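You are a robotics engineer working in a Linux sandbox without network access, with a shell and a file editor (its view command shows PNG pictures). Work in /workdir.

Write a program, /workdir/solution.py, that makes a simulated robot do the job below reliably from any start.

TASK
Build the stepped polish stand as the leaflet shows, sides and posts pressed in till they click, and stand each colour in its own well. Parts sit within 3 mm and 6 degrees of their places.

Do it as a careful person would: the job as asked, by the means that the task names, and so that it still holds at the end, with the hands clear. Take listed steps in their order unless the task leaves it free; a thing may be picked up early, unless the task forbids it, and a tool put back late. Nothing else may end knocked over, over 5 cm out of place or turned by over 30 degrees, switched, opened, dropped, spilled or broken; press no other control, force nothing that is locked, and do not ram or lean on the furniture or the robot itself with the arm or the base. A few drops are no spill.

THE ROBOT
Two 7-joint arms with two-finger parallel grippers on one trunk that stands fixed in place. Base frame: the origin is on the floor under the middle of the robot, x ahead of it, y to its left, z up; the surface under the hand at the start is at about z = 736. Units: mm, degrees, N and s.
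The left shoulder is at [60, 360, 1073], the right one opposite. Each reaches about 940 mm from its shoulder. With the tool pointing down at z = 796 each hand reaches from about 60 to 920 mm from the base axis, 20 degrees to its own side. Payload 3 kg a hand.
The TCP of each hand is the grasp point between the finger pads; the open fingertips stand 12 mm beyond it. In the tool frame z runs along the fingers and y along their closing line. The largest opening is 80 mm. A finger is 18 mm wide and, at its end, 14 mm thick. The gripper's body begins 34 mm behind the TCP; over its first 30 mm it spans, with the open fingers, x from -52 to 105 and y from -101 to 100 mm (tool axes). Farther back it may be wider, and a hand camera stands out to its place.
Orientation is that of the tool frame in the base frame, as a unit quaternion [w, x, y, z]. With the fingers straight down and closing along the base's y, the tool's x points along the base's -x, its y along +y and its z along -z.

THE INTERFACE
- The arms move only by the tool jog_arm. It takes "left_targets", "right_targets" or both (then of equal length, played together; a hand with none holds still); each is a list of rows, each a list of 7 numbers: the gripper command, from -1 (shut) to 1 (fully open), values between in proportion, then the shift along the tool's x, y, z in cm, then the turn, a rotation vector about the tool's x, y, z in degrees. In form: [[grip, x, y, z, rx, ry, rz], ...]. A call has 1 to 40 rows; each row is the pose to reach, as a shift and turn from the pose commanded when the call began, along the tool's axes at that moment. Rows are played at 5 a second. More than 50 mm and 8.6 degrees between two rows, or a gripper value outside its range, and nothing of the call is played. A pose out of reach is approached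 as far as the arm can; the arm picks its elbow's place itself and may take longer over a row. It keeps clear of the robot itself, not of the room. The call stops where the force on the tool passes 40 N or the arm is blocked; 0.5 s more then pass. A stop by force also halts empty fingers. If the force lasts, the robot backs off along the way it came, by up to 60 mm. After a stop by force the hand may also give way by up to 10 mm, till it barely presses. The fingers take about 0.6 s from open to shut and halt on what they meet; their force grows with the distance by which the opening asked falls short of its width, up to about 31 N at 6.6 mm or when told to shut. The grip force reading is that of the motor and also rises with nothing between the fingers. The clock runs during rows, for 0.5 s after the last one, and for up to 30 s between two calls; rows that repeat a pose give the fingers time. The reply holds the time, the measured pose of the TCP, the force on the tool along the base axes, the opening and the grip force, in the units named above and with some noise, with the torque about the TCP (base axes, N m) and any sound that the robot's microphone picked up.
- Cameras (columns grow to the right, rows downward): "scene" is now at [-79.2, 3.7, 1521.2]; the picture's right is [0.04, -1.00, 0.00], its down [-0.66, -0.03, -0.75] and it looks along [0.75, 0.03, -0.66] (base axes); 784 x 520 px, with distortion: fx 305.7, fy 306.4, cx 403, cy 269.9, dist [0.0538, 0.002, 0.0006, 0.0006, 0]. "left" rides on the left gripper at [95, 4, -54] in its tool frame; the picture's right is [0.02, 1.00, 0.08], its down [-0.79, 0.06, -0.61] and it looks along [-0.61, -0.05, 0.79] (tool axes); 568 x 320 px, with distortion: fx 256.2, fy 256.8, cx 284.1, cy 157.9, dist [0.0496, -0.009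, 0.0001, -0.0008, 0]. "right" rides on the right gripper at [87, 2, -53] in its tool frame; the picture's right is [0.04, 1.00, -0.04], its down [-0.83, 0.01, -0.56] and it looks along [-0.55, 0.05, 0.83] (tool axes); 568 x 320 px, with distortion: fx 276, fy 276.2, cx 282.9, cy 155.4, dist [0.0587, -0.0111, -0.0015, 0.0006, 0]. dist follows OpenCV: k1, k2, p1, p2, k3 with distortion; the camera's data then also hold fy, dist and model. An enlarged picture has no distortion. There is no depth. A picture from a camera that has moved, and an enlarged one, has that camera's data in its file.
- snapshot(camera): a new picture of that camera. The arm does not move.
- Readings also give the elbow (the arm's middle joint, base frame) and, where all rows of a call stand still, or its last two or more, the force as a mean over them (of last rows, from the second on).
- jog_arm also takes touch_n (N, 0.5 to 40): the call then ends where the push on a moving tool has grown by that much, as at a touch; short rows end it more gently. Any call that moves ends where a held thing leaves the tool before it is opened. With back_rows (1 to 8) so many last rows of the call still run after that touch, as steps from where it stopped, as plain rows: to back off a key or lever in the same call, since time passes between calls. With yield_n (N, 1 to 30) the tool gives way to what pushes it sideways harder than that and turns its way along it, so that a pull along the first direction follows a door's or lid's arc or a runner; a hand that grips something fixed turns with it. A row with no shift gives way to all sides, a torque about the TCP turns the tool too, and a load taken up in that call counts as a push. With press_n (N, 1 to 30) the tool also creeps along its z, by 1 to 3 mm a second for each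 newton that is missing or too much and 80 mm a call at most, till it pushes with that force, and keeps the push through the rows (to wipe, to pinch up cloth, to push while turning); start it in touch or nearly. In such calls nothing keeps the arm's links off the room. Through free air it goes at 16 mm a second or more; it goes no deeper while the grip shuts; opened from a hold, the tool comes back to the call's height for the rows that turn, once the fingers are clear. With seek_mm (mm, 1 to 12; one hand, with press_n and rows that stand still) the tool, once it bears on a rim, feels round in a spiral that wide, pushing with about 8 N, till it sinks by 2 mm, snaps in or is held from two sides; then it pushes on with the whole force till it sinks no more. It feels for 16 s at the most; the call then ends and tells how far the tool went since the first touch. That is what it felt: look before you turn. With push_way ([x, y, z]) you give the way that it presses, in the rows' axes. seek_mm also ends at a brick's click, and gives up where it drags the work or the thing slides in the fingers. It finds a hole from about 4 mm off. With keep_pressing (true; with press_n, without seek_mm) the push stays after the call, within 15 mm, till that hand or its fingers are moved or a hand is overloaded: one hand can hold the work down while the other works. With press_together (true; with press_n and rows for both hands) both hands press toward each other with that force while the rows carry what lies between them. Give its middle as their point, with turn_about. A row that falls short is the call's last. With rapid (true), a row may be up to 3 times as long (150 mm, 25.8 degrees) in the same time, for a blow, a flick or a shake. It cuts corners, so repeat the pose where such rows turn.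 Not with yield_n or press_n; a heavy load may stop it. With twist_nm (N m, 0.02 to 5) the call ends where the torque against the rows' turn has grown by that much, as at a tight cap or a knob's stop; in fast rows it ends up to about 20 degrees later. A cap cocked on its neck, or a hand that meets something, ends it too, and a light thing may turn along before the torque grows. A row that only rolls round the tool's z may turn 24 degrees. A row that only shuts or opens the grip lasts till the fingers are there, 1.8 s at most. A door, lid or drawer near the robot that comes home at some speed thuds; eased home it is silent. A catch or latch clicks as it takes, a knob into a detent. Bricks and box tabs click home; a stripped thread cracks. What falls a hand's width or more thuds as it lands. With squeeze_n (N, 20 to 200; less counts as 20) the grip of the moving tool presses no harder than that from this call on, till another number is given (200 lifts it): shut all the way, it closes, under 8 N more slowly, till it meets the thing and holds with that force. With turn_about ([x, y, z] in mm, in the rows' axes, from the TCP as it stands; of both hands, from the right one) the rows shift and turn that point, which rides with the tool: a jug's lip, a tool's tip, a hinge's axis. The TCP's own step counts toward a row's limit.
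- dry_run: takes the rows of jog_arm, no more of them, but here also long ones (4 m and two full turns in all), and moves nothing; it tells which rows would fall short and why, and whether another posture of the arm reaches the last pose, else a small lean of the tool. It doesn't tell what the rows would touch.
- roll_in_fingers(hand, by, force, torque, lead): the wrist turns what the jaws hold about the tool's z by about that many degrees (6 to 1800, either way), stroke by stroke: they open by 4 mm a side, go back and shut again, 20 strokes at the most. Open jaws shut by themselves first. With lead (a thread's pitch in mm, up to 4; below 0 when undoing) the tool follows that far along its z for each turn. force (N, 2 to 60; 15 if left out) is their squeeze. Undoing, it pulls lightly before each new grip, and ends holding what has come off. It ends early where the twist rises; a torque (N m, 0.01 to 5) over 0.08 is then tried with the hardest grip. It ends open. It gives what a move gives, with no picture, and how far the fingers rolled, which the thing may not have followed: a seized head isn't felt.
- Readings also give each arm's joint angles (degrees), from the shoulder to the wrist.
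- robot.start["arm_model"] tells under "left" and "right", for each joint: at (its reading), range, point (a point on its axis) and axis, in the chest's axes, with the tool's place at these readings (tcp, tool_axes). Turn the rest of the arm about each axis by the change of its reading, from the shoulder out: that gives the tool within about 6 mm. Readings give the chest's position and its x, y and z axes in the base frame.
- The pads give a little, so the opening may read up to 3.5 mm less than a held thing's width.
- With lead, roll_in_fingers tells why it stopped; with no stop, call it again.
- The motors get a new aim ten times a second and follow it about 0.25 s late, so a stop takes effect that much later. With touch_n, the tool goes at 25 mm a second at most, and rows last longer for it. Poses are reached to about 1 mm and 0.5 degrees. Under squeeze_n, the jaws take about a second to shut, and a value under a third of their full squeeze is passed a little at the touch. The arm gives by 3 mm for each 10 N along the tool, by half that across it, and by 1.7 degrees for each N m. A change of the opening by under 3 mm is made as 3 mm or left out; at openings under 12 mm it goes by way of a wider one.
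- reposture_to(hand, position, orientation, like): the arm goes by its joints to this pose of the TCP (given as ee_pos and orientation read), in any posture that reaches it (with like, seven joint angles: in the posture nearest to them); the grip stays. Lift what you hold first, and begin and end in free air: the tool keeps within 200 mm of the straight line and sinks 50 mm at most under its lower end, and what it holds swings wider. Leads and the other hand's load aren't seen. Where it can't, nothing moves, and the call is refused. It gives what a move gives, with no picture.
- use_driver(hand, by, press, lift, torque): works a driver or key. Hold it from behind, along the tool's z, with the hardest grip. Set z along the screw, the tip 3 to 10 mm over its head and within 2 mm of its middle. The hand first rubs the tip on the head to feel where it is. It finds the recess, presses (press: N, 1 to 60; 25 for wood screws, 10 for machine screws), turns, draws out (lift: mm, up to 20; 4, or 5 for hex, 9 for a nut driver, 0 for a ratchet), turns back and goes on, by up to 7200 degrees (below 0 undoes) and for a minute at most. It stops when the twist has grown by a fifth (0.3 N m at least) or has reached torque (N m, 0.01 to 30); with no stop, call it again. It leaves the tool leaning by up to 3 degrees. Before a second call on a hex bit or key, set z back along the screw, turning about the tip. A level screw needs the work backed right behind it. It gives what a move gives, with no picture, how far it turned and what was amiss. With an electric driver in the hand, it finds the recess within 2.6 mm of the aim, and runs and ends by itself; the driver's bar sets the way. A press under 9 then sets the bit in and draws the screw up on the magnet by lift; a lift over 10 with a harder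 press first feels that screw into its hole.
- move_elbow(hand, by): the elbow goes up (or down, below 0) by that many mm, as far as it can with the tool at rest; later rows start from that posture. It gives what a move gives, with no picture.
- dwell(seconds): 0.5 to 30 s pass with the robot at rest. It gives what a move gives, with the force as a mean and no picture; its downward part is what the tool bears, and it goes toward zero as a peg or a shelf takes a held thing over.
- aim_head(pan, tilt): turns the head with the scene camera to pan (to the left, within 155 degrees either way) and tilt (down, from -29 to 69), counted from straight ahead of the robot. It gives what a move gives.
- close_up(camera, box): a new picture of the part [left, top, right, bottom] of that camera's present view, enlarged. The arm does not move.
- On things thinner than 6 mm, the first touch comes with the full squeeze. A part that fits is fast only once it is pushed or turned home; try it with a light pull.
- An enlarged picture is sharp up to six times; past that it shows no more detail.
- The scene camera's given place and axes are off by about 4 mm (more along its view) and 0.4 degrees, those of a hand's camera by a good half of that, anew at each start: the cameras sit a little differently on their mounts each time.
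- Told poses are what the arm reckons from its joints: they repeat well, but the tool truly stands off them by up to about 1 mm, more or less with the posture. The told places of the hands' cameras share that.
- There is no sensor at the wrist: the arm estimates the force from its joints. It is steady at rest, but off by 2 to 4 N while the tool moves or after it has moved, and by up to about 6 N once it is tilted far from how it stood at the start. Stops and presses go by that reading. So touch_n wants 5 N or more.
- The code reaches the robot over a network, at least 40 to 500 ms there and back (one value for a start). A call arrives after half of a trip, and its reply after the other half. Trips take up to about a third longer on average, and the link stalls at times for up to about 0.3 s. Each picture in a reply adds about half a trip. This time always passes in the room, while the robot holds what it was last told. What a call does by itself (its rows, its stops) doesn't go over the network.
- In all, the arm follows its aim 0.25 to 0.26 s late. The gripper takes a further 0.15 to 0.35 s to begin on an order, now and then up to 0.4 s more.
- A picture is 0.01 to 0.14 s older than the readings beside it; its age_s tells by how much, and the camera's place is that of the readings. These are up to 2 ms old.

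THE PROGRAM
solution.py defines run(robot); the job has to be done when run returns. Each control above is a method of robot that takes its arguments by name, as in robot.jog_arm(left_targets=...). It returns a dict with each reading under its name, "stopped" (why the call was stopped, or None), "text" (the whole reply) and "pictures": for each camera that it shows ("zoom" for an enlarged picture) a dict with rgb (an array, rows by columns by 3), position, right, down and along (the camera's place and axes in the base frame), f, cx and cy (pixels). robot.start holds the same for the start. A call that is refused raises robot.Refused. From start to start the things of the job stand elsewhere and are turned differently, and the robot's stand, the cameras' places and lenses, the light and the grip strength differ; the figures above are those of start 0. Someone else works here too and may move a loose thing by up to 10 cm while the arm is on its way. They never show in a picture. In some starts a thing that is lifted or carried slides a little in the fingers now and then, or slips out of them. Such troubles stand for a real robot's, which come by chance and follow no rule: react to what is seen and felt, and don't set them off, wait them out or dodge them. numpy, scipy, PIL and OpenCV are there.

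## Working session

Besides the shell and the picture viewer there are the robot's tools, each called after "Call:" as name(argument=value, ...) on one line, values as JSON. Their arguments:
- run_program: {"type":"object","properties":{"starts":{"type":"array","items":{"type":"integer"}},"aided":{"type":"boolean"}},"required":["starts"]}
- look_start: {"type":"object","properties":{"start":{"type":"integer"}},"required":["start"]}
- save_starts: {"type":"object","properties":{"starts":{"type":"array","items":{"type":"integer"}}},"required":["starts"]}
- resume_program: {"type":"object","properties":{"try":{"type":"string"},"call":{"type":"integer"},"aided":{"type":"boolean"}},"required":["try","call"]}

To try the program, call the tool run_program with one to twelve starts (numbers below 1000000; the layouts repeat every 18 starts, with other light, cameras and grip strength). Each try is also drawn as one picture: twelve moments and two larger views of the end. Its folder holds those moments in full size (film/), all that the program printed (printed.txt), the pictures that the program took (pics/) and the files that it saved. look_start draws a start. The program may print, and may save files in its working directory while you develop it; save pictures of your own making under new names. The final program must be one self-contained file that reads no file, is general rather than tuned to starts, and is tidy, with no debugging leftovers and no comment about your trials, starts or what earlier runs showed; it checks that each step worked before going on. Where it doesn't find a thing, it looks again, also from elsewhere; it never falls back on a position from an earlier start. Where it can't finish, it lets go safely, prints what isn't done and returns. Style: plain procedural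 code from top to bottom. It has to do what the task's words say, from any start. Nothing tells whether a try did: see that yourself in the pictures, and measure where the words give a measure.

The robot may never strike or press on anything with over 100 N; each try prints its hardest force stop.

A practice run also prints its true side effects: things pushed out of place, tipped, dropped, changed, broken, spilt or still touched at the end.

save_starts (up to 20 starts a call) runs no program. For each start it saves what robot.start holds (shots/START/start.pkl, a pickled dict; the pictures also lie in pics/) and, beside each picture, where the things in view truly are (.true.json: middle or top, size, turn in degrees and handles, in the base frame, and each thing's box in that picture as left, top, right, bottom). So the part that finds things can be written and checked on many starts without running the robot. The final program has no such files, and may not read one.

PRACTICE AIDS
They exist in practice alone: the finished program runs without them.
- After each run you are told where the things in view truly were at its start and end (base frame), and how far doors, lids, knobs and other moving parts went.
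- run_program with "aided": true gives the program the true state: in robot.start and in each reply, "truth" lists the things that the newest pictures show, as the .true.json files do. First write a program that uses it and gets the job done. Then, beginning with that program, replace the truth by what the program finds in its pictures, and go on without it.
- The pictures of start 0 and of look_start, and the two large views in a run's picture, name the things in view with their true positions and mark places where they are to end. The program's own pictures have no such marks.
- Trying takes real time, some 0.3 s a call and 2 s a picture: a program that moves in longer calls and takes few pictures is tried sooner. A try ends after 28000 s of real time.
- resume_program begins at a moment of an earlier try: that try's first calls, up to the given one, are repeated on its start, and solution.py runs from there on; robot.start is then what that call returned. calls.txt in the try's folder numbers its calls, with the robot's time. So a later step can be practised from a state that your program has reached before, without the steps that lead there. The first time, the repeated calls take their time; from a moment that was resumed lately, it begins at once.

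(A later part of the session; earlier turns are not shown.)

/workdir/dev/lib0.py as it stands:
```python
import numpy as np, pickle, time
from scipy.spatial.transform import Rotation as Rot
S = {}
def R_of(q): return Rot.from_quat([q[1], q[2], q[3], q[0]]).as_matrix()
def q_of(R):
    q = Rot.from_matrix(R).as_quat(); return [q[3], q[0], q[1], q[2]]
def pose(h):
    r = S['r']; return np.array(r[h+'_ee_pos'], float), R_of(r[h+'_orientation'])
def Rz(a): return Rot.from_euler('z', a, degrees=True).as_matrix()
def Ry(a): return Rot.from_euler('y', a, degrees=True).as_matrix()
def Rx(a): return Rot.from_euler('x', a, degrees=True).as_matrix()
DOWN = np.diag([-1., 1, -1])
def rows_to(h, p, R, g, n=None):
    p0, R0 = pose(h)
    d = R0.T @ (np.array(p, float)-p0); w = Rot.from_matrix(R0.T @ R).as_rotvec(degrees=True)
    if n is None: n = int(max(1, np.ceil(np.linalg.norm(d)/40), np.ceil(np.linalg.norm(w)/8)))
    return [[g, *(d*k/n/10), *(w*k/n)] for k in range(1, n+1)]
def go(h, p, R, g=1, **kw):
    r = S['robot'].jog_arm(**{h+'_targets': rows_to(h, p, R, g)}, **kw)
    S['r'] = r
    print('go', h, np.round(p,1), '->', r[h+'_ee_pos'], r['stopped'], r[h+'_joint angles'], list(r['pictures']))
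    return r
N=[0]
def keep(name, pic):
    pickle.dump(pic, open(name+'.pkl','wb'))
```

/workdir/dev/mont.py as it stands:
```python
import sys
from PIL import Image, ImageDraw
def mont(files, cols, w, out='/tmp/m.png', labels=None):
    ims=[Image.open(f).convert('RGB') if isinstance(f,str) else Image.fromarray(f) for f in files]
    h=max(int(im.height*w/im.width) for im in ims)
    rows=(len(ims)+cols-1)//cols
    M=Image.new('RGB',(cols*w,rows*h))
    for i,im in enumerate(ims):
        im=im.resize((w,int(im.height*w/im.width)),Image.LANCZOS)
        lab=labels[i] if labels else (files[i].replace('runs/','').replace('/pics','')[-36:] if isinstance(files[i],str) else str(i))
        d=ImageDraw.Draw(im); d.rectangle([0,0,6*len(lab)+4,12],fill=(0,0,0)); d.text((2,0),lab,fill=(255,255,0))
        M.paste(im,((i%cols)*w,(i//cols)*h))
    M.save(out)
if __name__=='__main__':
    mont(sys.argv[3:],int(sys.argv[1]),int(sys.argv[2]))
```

View /tmp/m1.png

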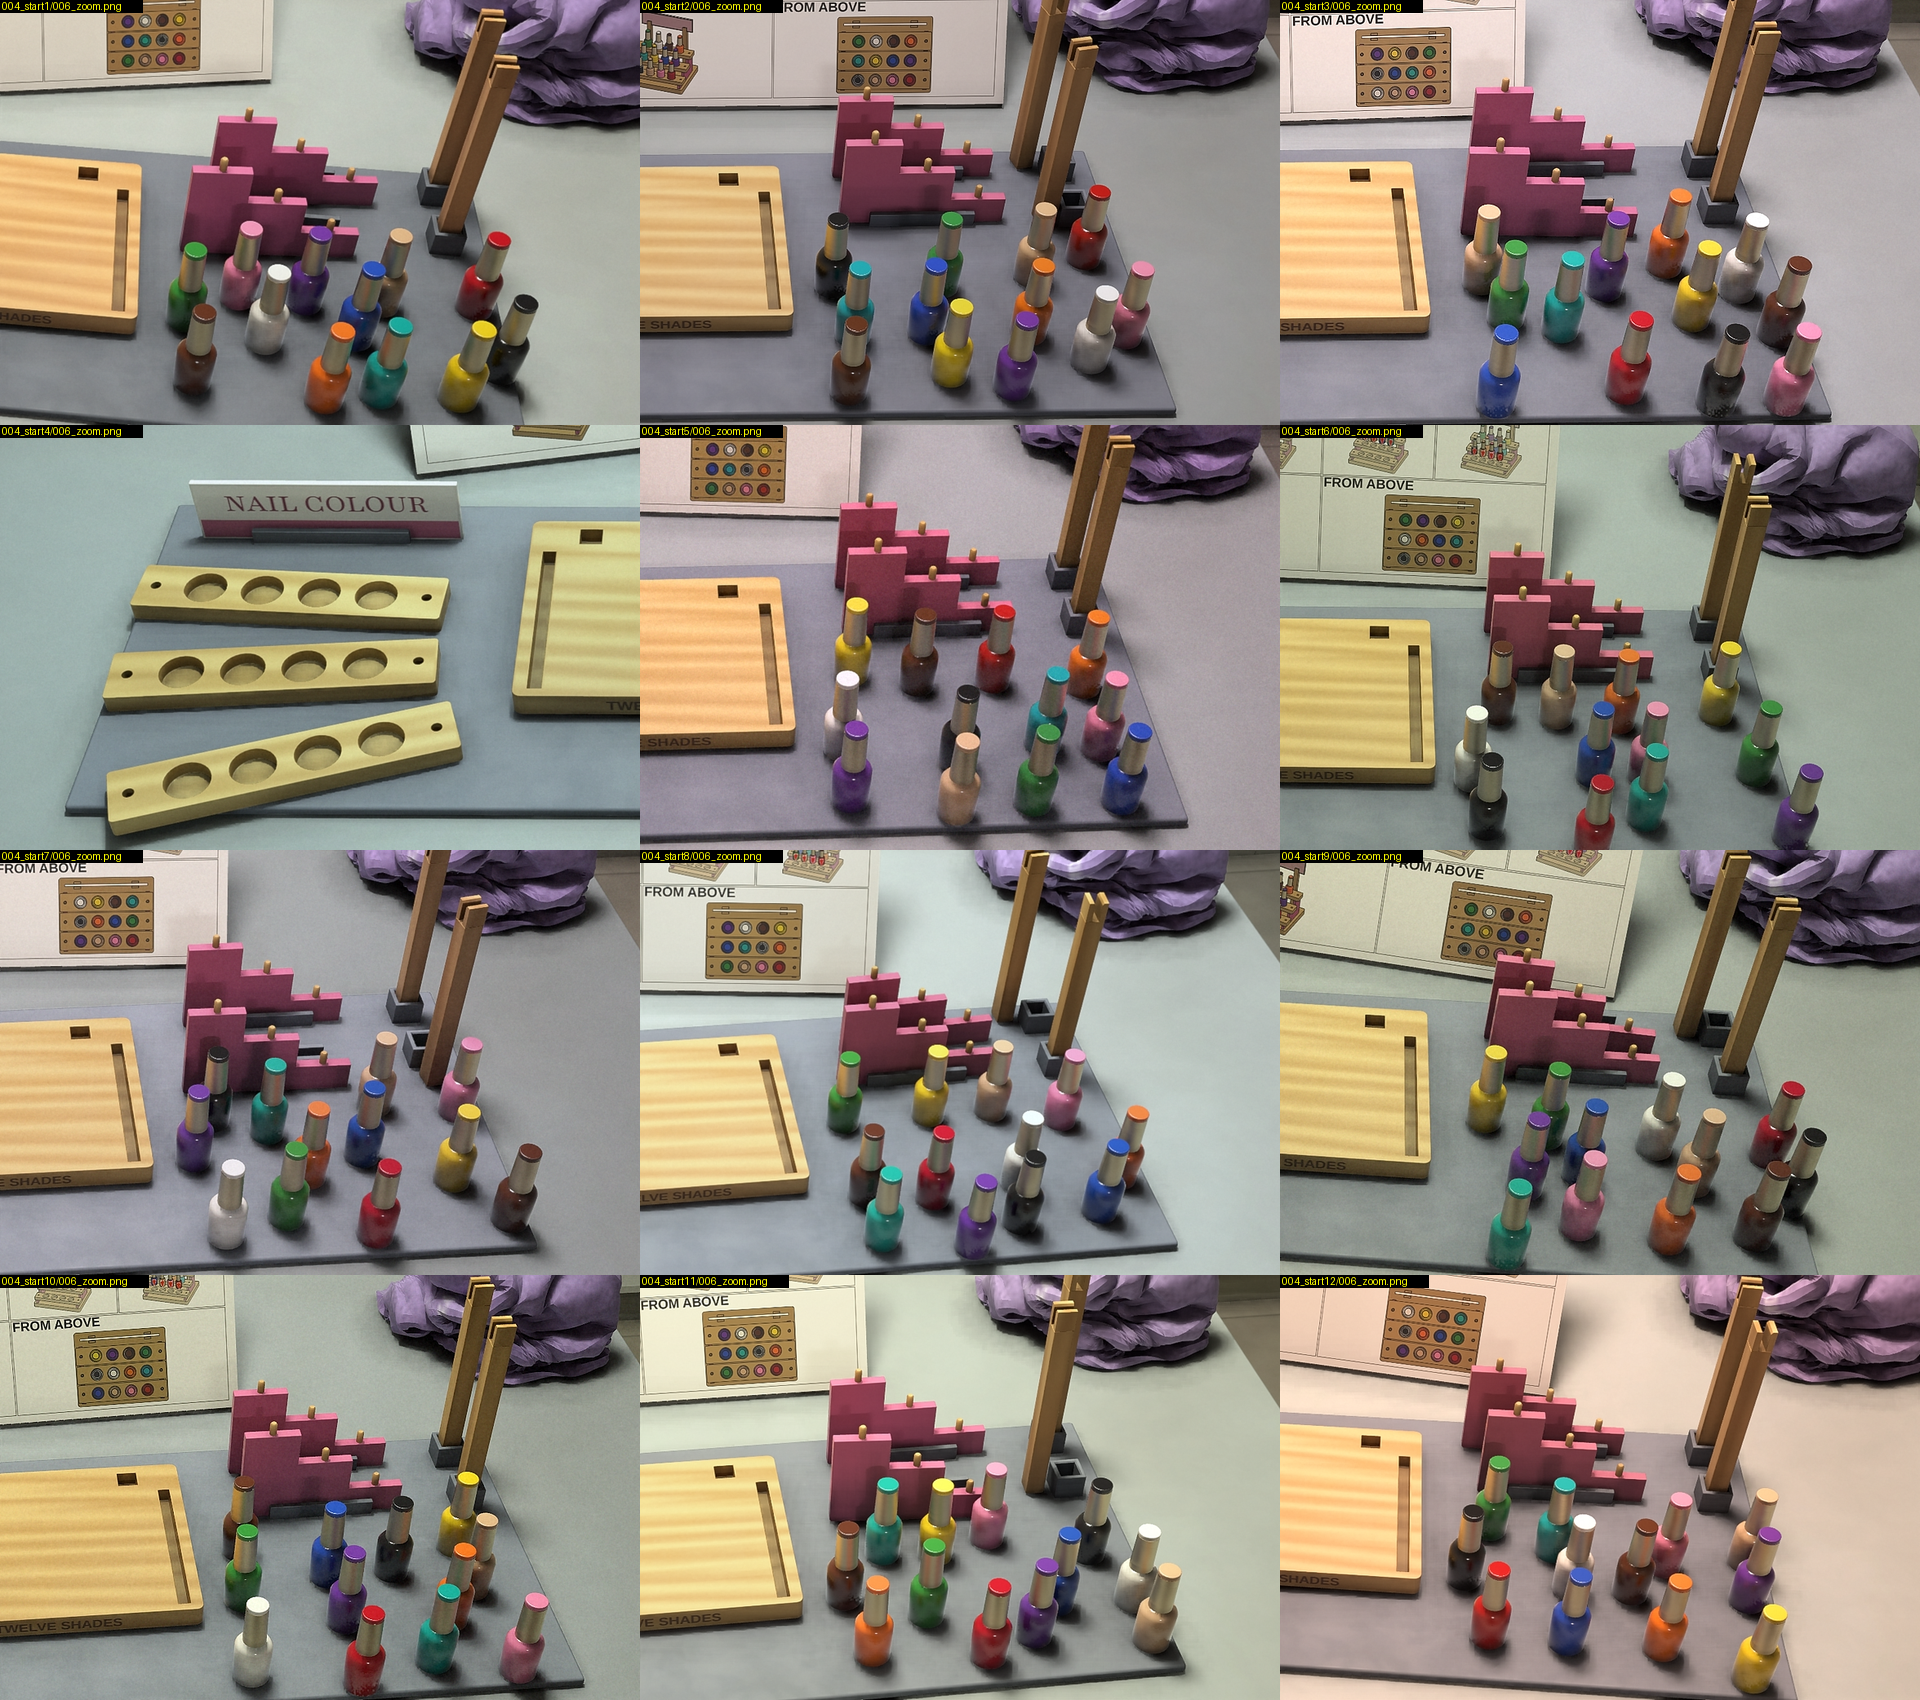

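View /tmp/m.png

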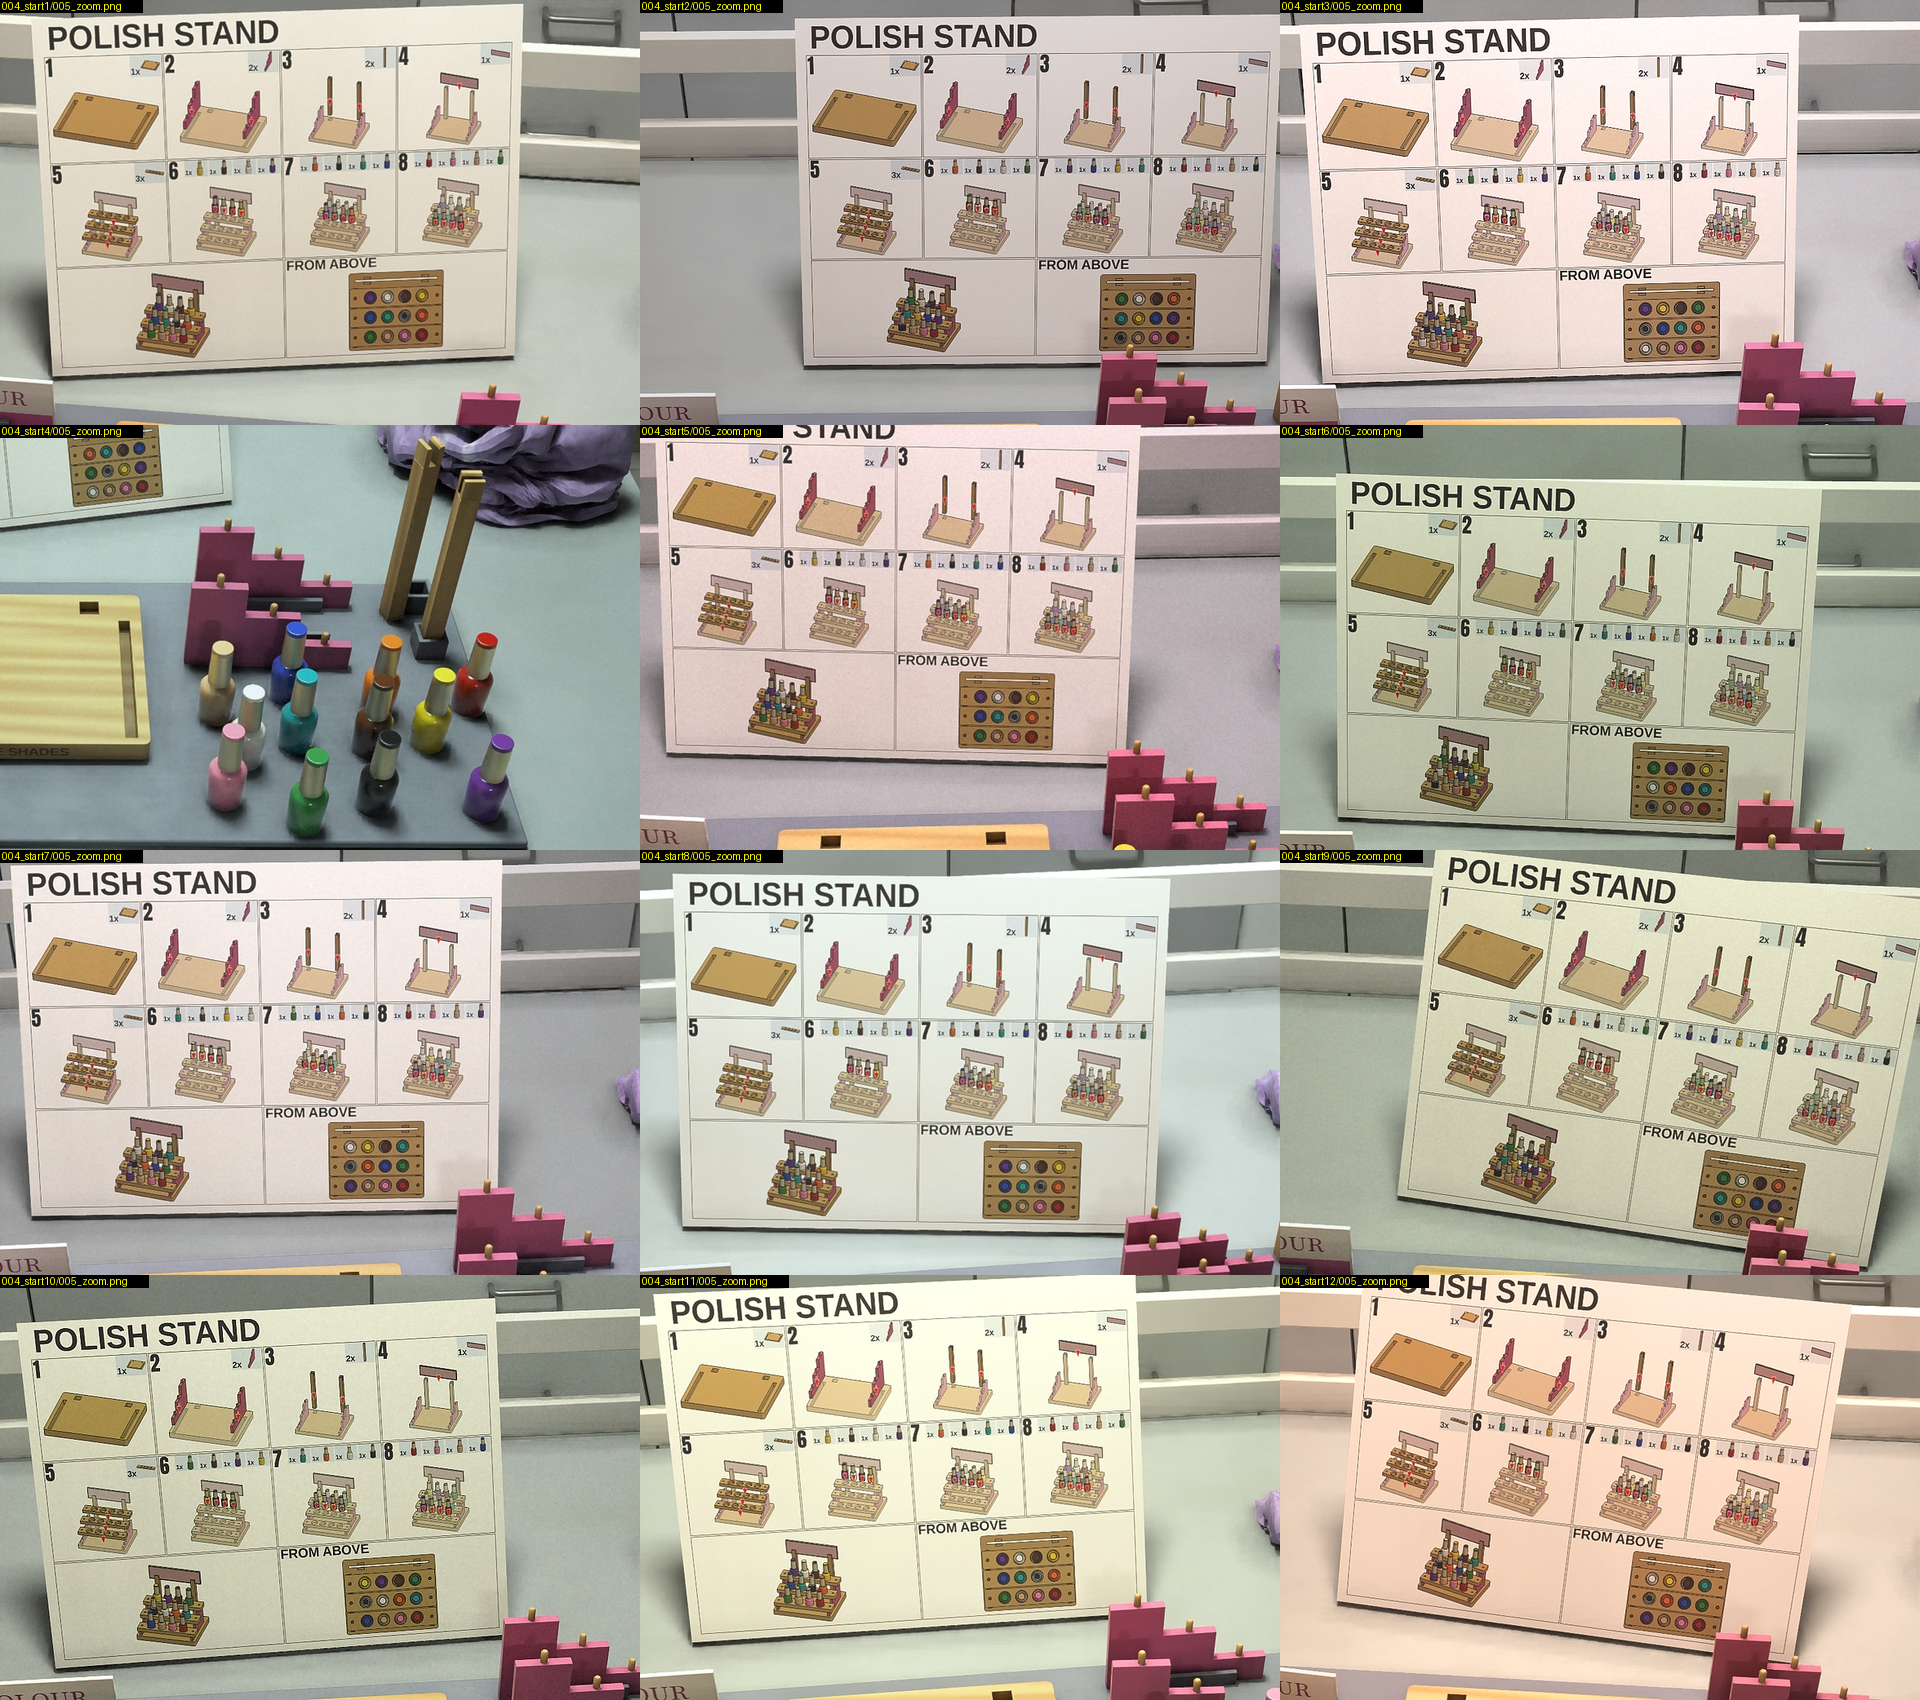

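```bash
cd /workdir
cat > dev/geo.py <<'EOF'
import numpy as np, pickle, cv2
def load(f): return pickle.load(open(f,'rb'))
def ray(pic,uv):
    uv=np.atleast_2d(uv).astype(float)
    x=(uv[:,0]-pic['cx'])/pic['f']; y=(uv[:,1]-pic['cy'])/pic.get('fy',pic['f'])
    if 'dist' in pic:
        p=cv2.undistortPoints(np.c_[x,y][:,None],np.eye(3),np.array(pic['dist']))[:,0]; x,y=p.T
    return np.outer(x,pic['right'])+np.outer(y,pic['down'])+pic['along']
def onz(pic,uv,z):
    d=ray(pic,uv); return pic['position']+d*((z-pic['position'][2])/d[:,2])[:,None]
def onplane(pic,uv,p0,n):
    d=ray(pic,uv); return pic['position']+d*(((np.array(p0)-pic['position'])@n)/(d@n))[:,None]
EOF
cd dev; python3 -c "
from geo import *
np.set_printoptions(precision=1,suppress=True)
b=load('../runs/002_start0/z3.pkl'); print({k:v for k,v in b.items() if k!='rgb'})
P=onz(b,[[130,458],[670,459]],743); print('front foot',P)
print('front top',onplane(b,[[400,429]],P[0],np.array([1,0,0])))
zt=743+18
print('corners',onz(b,[[116,428],[684,429],[655,138],[145,135]],zt))
print('grooveL',onz(b,[[141,414],[165,414],[184,186],[162,186]],zt))
print('grooveR',onz(b,[[636,416],[660,416],[637,187],[615,187]],zt))
print('sockL',onz(b,[[223,172],[262,172],[262,149],[225,149]],zt))
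print('sockR',onz(b,[[538,173],[577,173],[575,150],[537,150]],zt))
l=load('../runs/002_start0/z2.pkl')
print('ledge2',onz(l,[[165,329],[584,343],[590,286],[187,273],[198,300],[560,313],[265,303],[341,305],[417,308],[493,311],[237,303],[294,303]],756))
P=onz(l,[[251,154],[582,154]],743); print('sign foot',P, onplane(l,[[235,85],[577,86]],P.mean(0),np.array([1,.035,0])))
r=load('../runs/002_start0/z1.pkl')
P=onz(r,[[218,285],[420,292]],743); print('side1 foot',P); d=P[1]-P[0]; n=np.array([d[1],-d[0],0]);n/=np.linalg.norm(n)
print(onplane(r,[[223,188],[295,191],[291,227],[360,229],[355,262],[423,264]],P[0],n))
P=onz(r,[[206,211],[401,213]],743); print('side2 foot',P); d=P[1]-P[0]; n=np.array([d[1],-d[0],0]);n/=np.linalg.norm(n)
print(onplane(r,[[214,119],[283,120],[279,152],[344,153],[340,185],[404,186]],P[0],n))
P=onz(r,[[501,230],[525,231]],743); print('post back foot',P, onplane(r,[[556,20],[582,20]],P[0],np.array([1,0,0])))
P=onz(r,[[463,220],[501,220],[482,276]],743); print('holders',P)
f=load('../runs/002_start0/z0.pkl')
print('leaflet foot',onz(f,[[42,446],[580,493]],738))
"
```

```text
{'position': array([ -79.2,    3.7, 1521.2]), 'right': array([ 0., -1.,  0.]), 'down': array([-0.7, -0. , -0.7]), 'along': array([ 0.7,  0. , -0.7]), 'f': 2823.6, 'cx': 396.7, 'cy': 236.4, 'age_s': 0.027}
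front foot [[664.9 137.9 743. ]
 [673.3 -67.9 743. ]]
front top [[664.9  34.8 763.3]]
corners [[663.1 141.8 761. ]
 [671.8 -71.9 761. ]
 [843.5 -65.3 761. ]
 [836.1 150.  761. ]]
grooveL [[670.9 133.3 761. ]
 [671.2 124.2 761. ]
 [803.8 130.2 761. ]
 [803.4 139.3 761. ]]
grooveR [[677.9 -54.  761. ]
 [678.3 -63.1 761. ]
 [811.3 -57.1 761. ]
 [810.9 -48.  761. ]]
sockL [[813.5 114.9 761. ]
 [814.2  98.7 761. ]
 [829.1  99.9 761. ]
 [828.4 115.4 761. ]]
sockR [[818.5 -16.1 761. ]
 [819.2 -32.3 761. ]
 [834.1 -31.5 761. ]
 [833.4 -15.6 761. ]]
ledge2 [[673.7 391.6 756. ]
 [673.  177.2 756. ]
 [714.6 179.9 756. ]
 [715.2 392.  756. ]
 [695.4 380.7 756. ]
 [694.  192.5 756. ]
 [694.7 345.5 756. ]
 [694.9 306.1 756. ]
 [694.4 266.5 756. ]
 [693.9 227.1 756. ]
 [694.  360.  756. ]
 [695.3 330.6 756. ]]
sign foot [[827.3 389.9 743. ]
 [835.5 202.5 743. ]] [[828.1 389.6 792.1]
 [834.8 200.8 792.7]]
side1 foot [[ 778.6 -115.9  743. ]
 [ 777.6 -246.1  743. ]]
[[ 778.6 -111.7  824.2]
 [ 778.3 -156.1  823.7]
 [ 778.3 -157.   794.4]
 [ 777.9 -200.2  794.6]
 [ 777.9 -200.9  766.9]
 [ 777.6 -244.   767.2]]
side2 foot [[ 853.2 -112.   743. ]
 [ 856.9 -244.5  743. ]]
[[ 853.2 -110.5  821.3]
 [ 854.4 -155.5  821. ]
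 [ 854.4 -155.8  794.5]
 [ 855.6 -198.8  794.2]
 [ 855.7 -199.8  767. ]
 [ 856.8 -242.7  766.7]]
post back foot [[ 841.9 -309.3  743. ]
 [ 841.6 -325.3  743. ]] [[ 841.9 -309.8  911.7]
 [ 841.9 -325.4  912.2]]
holders [[ 851.3 -285.4  743. ]
 [ 852.4 -311.2  743. ]
 [ 794.9 -288.7  743. ]]
leaflet foot [[ 949.2  274.1  738. ]
 [ 911.2 -114.4  738. ]]
```

```bash
cd /workdir && cat >> dev/lib0.py <<'EOF'
def tool(az, tilt, flip=False):
    """tool pointing toward azimuth az, tilt from vertical; flip: camera on the upper side"""
    return Rz(az)@Ry(-tilt)@DOWN@(Rz(180) if flip else np.eye(3))
def shot(name, cam, box=None):
    robot=S['robot']
    r=robot.snapshot(camera=cam) if box is None else robot.close_up(camera=cam,box=[int(b) for b in box])
    p=dict(r['pictures'][cam if box is None else 'zoom']); p['cam']=cam
    p['reading']={k:v for k,v in r.items() if k not in('pictures','text')}
    keep(name,p); return p
def proj(pic,P):
    d=np.atleast_2d(P)-pic['position']; z=d@pic['along']; x=d@pic['right']/z; y=d@pic['down']/z
    k=pic['dist']; r2=x*x+y*y; g=1+k[0]*r2+k[1]*r2*r2
    return np.c_[pic['cx']+pic['f']*x*g, pic['cy']+pic['fy']*y*g]
def zoom(name,pic,P,k):
    H,W=pic['rgb'].shape[:2]; u,v=proj(pic,P)[0]; w,h=W/k/2,H/k/2
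    u=np.clip(u,w,W-w); v=np.clip(v,h,H-h)
    return shot(name,pic['cam'],[u-w,v-h,u+w,v+h])
EOF
cat dev/lib0.py > solution.py; cat >> solution.py <<'EOF'
def run(robot):
    S['robot']=robot; S['r']=robot.start
    go('right',[400,-520,1050],DOWN)
    sc=shot('sc0','scene')
    def dry(h,p,R):
        rows=rows_to(h,p,R,1,n=1); t=time.time()
        r=robot.dry_run(**{h+'_targets':rows}); print('dry',p,{k:v for k,v in r.items() if k!='truth'},time.time()-t)
    dry('left',[860,360,800],DOWN); dry('left',[880,360,800],DOWN); dry('left',[829,291,790],tool(-90,10)); dry('left',[845,291,790],tool(-90,10));dry('left',[860,291,790],tool(-90,10));dry('left',[950,360,800],tool(0,50));dry('left',[960,360,800],tool(0,50))
    views=[([680,40,900],tool(0,-15)),([745,110,900],tool(-90,-10)),([720,0,900],tool(90,-20)),([700,280,860],tool(90,-25)),([690,290,850],tool(0,-20)),([760,290,830],tool(0,15))]
    for i,(p,R) in enumerate(views):
        go('left',p,R); pic=shot(f'L{i}','left')
        if i<3:
            zoom(f'L{i}a',pic,[812,115,763],4); zoom(f'L{i}b',pic,[680,-55,763],4)
        elif i<5: zoom(f'L{i}a',pic,[692,355,756],3)
        else: zoom(f'L{i}a',pic,[829,350,760],3)
    go('left',[500,150,1100],tool(0,0))
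    sc=shot('sc1','scene'); zoom('hand0',sc,[500,150,1190],3)
    go('left',[500,100,1150],tool(-90,90)); zoom('hand1',sc,[500,190,1150],3)
    go('left',[500,100,1150],tool(-90,90)@Rz(-55)); zoom('hand2',sc,[500,190,1150],3)
    go('left',[500,100,1150],tool(-90,90)@Rz(-145)); zoom('hand3',sc,[500,190,1150],3)
    go('left',[400,520,1050],DOWN)
    views=[([720,-180,880],tool(0,0)),([790,-190,980],tool(90,-25)),([760,-80,900],tool(-90,0)),([780,-320,950],tool(-90,-30)),([760,-320,930],tool(0,20))]
    for i,(p,R) in enumerate(views):
        q,Rq=pose('right'); go('right',[q[0]-30,q[1],1020],Rq); go('right',[p[0]-30,p[1],1020],R)
        go('right',p,R); pic=shot(f'R{i}','right')
        if i<3:
            zoom(f'R{i}a',pic,[782,-140,815],3)
        else: 
            zoom(f'R{i}a',pic,[800,-318,905],3)
            zoom(f'R{i}b',pic,[729,-305,790],3)
        print([t['name'] for t in pic['reading']['truth']])
    print(' '*3000)
EOF
```

```text
(no output)
```

Call:
run_program(starts=[0], aided=true)

```text
start 0: the program ran to its end; ended at 78 s after 67 calls; force stops 0; side effects: none; picture: runs/005_start0/film.png
truly, at the start (base frame, mm): header sign middle [829.0, 291.0, 768.0], turned 92.0 degrees; bottle ledge middle [613.0, 293.0, 750.0], turned 83.0 degrees; black tester bottle middle [692.0, -127.0, 779.0], turned 102.0 degrees; beige tester bottle middle [729.0, -305.0, 779.0], turned -9.0 degrees; pink tester bottle middle [607.0, -124.0, 779.0], turned -77.0 degrees; red tester bottle middle [729.0, -114.0, 779.0], turned 50.0 degrees; bottle ledge middle [692.0, 281.0, 750.0], turned 90.0 degrees; teal tester bottle middle [671.0, -259.0, 779.0], turned -120.0 degrees; yellow tester bottle middle [676.0, -311.0, 779.0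], turned -32.0 degrees; blue tester bottle middle [638.0, -289.0, 779.0], turned 62.0 degrees; purple tester bottle middle [733.0, -254.0, 779.0], turned 60.0 degrees; bottle ledge middle [768.0, 280.0, 750.0], turned 97.0 degrees; green tester bottle middle [723.0, -176.0, 779.0], turned 109.0 degrees; white tester bottle middle [634.0, -240.0, 779.0], turned -39.0 degrees; brown tester bottle middle [676.0, -172.0, 779.0], turned -115.0 degrees; orange tester bottle middle [638.0, -194.0, 779.0], turned 77.0 degrees
truly, at the end (base frame, mm): header sign middle [829.0, 291.0, 768.0], turned 92.0 degrees; bottle ledge middle [613.0, 293.0, 750.0], turned 83.0 degrees; black tester bottle middle [692.0, -127.0, 779.0], turned 102.0 degrees; beige tester bottle middle [729.0, -305.0, 779.0], turned -9.0 degrees; pink tester bottle middle [607.0, -124.0, 779.0], turned -77.0 degrees; red tester bottle middle [729.0, -114.0, 779.0], turned 50.0 degrees; bottle ledge middle [692.0, 281.0, 750.0], turned 90.0 degrees; teal tester bottle middle [671.0, -259.0, 779.0], turned -120.0 degrees; yellow tester bottle middle [676.0, -311.0, 779.0], turned -32.0 degrees; blue tester bottle middle [638.0, -289.0, 779.0], turned 62.0 degrees; purple tester bottle middle [733.0, -254.0, 779.0], turned 60.0 degrees; bottle ledge middle [768.0, 280.0, 750.0], turned 97.0 degrees; green tester bottle middle [723.0, -176.0, 779.0], turned 109.0 degrees; white tester bottle middle [634.0, -240.0, 779.0], turned -39.0 degrees; brown tester bottle middle [676.0, -172.0, 779.0], turned -115.0 degrees; orange tester bottle middle [638.0, -194.0, 779.0], turned 77.0 degrees
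```

```bash
cd /workdir; D=$(ls -d runs/* | tail -1); echo $D; cut -c1-700 $D/printed.txt | grep -v '^ *$'; cd dev; python3 -c "
from geo import *; from mont import mont
D='../$D/'
n=['L0','L0a','L0b','L1','L1a','L1b','L2','L2a','L2b','L3','L3a','L4','L4a','L5','L5a']
mont([load(D+k+'.pkl')['rgb'] for k in n],3,568,'/tmp/m1.png',n)
n=['R0','R0a','R1','R1a','R2','R2a','R3','R3a','R3b','R4','R4a','R4b']
mont([load(D+k+'.pkl')['rgb'] for k in n],3,568,'/tmp/m2.png',n)
n=['hand0','hand1','hand2','hand3']
mont([load(D+k+'.pkl')['rgb'] for k in n],2,784,'/tmp/m3.png',n)
"
```

```text
runs/005_start0
go right [ 400 -520 1050] -> [400.1, -520.5, 1050.3] None [-11.1, -29.9, -13.6, 150.8, -7.7, 58.7, -18.9] []
dry [860, 360, 800] {'stopped': None, 'text': 'every row is in reach', 'every row is in reach': '', 'pictures': {}} 0.1749739646911621
dry [880, 360, 800] {'stopped': None, 'text': 'left hand would fall short: row 1 (row 1: the arm is stretched; short by 20.0 mm and 0.0 degrees; no clear posture reaches the last pose from here; it does with the tool turned by [0.0, -30.0, 0.0] degrees about the base axes)', 'left hand would fall short': 'row 1 (row 1: the arm is stretched; short by 20.0 mm and 0.0 degrees; no clear posture reaches the last pose from here; it does with the tool turned by [0.0, -30.0, 0.0] degrees about the base axes)', 'pictures': {}} 0.3130621910095215
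dry [829, 291, 790] {'stopped': None, 'text': 'every row is in reach', 'every row is in reach': '', 'pictures': {}} 0.14339685440063477
dry [845, 291, 790] {'stopped': None, 'text': 'every row is in reach', 'every row is in reach': '', 'pictures': {}} 0.14613676071166992
dry [860, 291, 790] {'stopped': None, 'text': 'every row is in reach', 'every row is in reach': '', 'pictures': {}} 0.2521483898162842
dry [950, 360, 800] {'stopped': None, 'text': 'every row is in reach', 'every row is in reach': '', 'pictures': {}} 0.1355757713317871
dry [960, 360, 800] {'stopped': None, 'text': 'every row is in reach', 'every row is in reach': '', 'pictures': {}} 0.15247654914855957
go left [680  40 900] -> [680.5, 40.0, 900.4] None [20.8, 46.2, 7.0, 72.7, 1.4, 74.8, 25.5] []
go left [745 110 900] -> [744.6, 110.2, 900.2] None [11.9, 46.4, 14.6, 74.8, -21.7, 65.4, -57.4] []
go left [720   0 900] -> [720.5, 0.6, 898.9] None [26.3, 43.2, -1.0, 82.7, 25.6, 48.0, 100.0] []
go left [700 280 860] -> [702.1, 278.8, 860.5] None [3.2, 33.3, -0.7, 104.5, 35.7, 46.8, 66.2] []
go left [690 290 850] -> [690.1, 291.3, 850.1] None [2.9, 41.9, 3.4, 87.4, 0.0, 70.8, 6.0] []
go left [760 290 830] -> [759.5, 289.5, 830.3] None [5.5, 39.9, 0.2, 102.6, -4.4, 22.5, 9.2] []
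go left [ 500  150 1100] -> [500.2, 150.9, 1100.4] None [17.0, -11.8, 7.9, 127.3, 1.8, 64.2, 24.0] []
go left [ 500  100 1150] -> [501.1, 99.0, 1149.6] None [66.3, -15.3, -54.6, 139.5, 89.0, 72.3, -131.3] []
go left [ 500  100 1150] -> [500.1, 99.9, 1150.0] None [65.7, -15.6, -54.0, 139.7, 88.9, 72.0, -76.3] []
go left [ 500  100 1150] -> [499.7, 100.4, 1150.1] None [65.9, -15.5, -54.4, 139.7, 88.9, 72.4, 13.3] []
go left [ 400  520 1050] -> [401.5, 519.8, 1050.4] None [19.8, -38.9, -42.0, 149.4, -27.5, 64.2, -2.8] []
go right [ 370.  -520.2 1020. ] -> [369.8, -519.9, 1020.2] None [-13.0, -33.3, -14.6, 157.9, -9.6, 55.0, -19.7] []
go right [ 690 -180 1020] -> [689.8, -179.9, 1019.0] None [9.5, 21.4, 7.4, 97.3, -3.1, 61.7, 18.0] []
go right [ 720 -180  880] -> [720.9, -180.1, 880.7] None [10.0, 36.5, 6.1, 94.9, -4.9, 48.7, 17.7] []
['header sign', 'bottle ledge', 'black tester bottle', 'beige tester bottle', 'pink tester bottle', 'red tester bottle', 'bottle ledge', 'teal tester bottle', 'yellow tester bottle', 'blue tester bottle', 'purple tester bottle', 'bottle ledge', 'green tester bottle', 'white tester bottle', 'brown tester bottle', 'orange tester bottle']
go right [ 690.9 -180.1 1020. ] -> [689.8, -179.7, 1020.0] None [9.7, 21.0, 7.2, 97.9, -3.0, 61.1, 17.4] []
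go right [ 760 -190 1020] -> [760.1, -189.9, 1019.3] None [12.5, 41.3, 11.6, 66.2, -31.0, 84.4, -61.9] []
go right [ 790 -190  980] -> [790.1, -189.6, 979.8] None [13.6, 51.0, 10.4, 55.2, -31.5, 85.1, -63.1] []
['header sign', 'bottle ledge', 'black tester bottle', 'beige tester bottle', 'pink tester bottle', 'red tester bottle', 'bottle ledge', 'teal tester bottle', 'yellow tester bottle', 'blue tester bottle', 'purple tester bottle', 'bottle ledge', 'green tester bottle', 'white tester bottle', 'brown tester bottle', 'orange tester bottle']
go right [ 760.1 -189.6 1020. ] -> [760.2, -190.5, 1020.4] None [12.6, 41.2, 11.3, 66.1, -30.8, 84.4, -61.7] []
go right [ 730  -80 1020] -> [729.1, -79.6, 1021.1] None [27.3, 35.1, -6.3, 75.5, 3.9, 69.5, 110.3] []
go right [760 -80 900] -> [760.0, -80.0, 899.3] None [25.8, 48.3, -5.9, 71.2, 5.1, 60.6, 109.3] []
['header sign', 'bottle ledge', 'black tester bottle', 'beige tester bottle', 'pink tester bottle', 'red tester bottle', 'bottle ledge', 'teal tester bottle', 'yellow tester bottle', 'blue tester bottle', 'purple tester bottle', 'bottle ledge', 'green tester bottle', 'white tester bottle', 'brown tester bottle', 'orange tester bottle']
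go right [ 730.  -80. 1020.] -> [730.3, -80.7, 1019.7] None [25.7, 35.3, -4.4, 75.1, 2.9, 69.8, 111.2] []
go right [ 750 -320 1020] -> [750.6, -317.9, 1020.6] None [-3.2, 29.1, -0.5, 87.2, 32.5, 68.9, 72.9] []
go right [ 780 -320  950] -> [779.2, -321.4, 948.8] None [-3.5, 39.4, -0.1, 80.9, 33.0, 65.9, 71.1] []
['header sign', 'bottle ledge', 'black tester bottle', 'beige tester bottle', 'pink tester bottle', 'red tester bottle', 'bottle ledge', 'teal tester bottle', 'yellow tester bottle', 'blue tester bottle', 'purple tester bottle', 'bottle ledge', 'green tester bottle', 'white tester bottle', 'brown tester bottle', 'orange tester bottle']
go right [ 749.2 -321.4 1020. ] -> [748.6, -322.6, 1020.8] None [-3.5, 29.0, -0.7, 87.2, 32.3, 69.5, 72.9] []
go right [ 730 -320 1020] -> [730.6, -318.9, 1020.1] None [1.1, 15.7, 2.6, 112.1, -2.8, 32.4, 5.3] []
go right [ 760 -320  930] -> [759.7, -320.1, 930.3] None [1.7, 28.0, 1.6, 107.9, -3.8, 24.1, 6.6] []
['header sign', 'bottle ledge', 'black tester bottle', 'beige tester bottle', 'pink tester bottle', 'red tester bottle', 'bottle ledge', 'teal tester bottle', 'yellow tester bottle', 'blue tester bottle', 'purple tester bottle', 'bottle ledge', 'green tester bottle', 'white tester bottle', 'brown tester bottle', 'orange tester bottle']
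```

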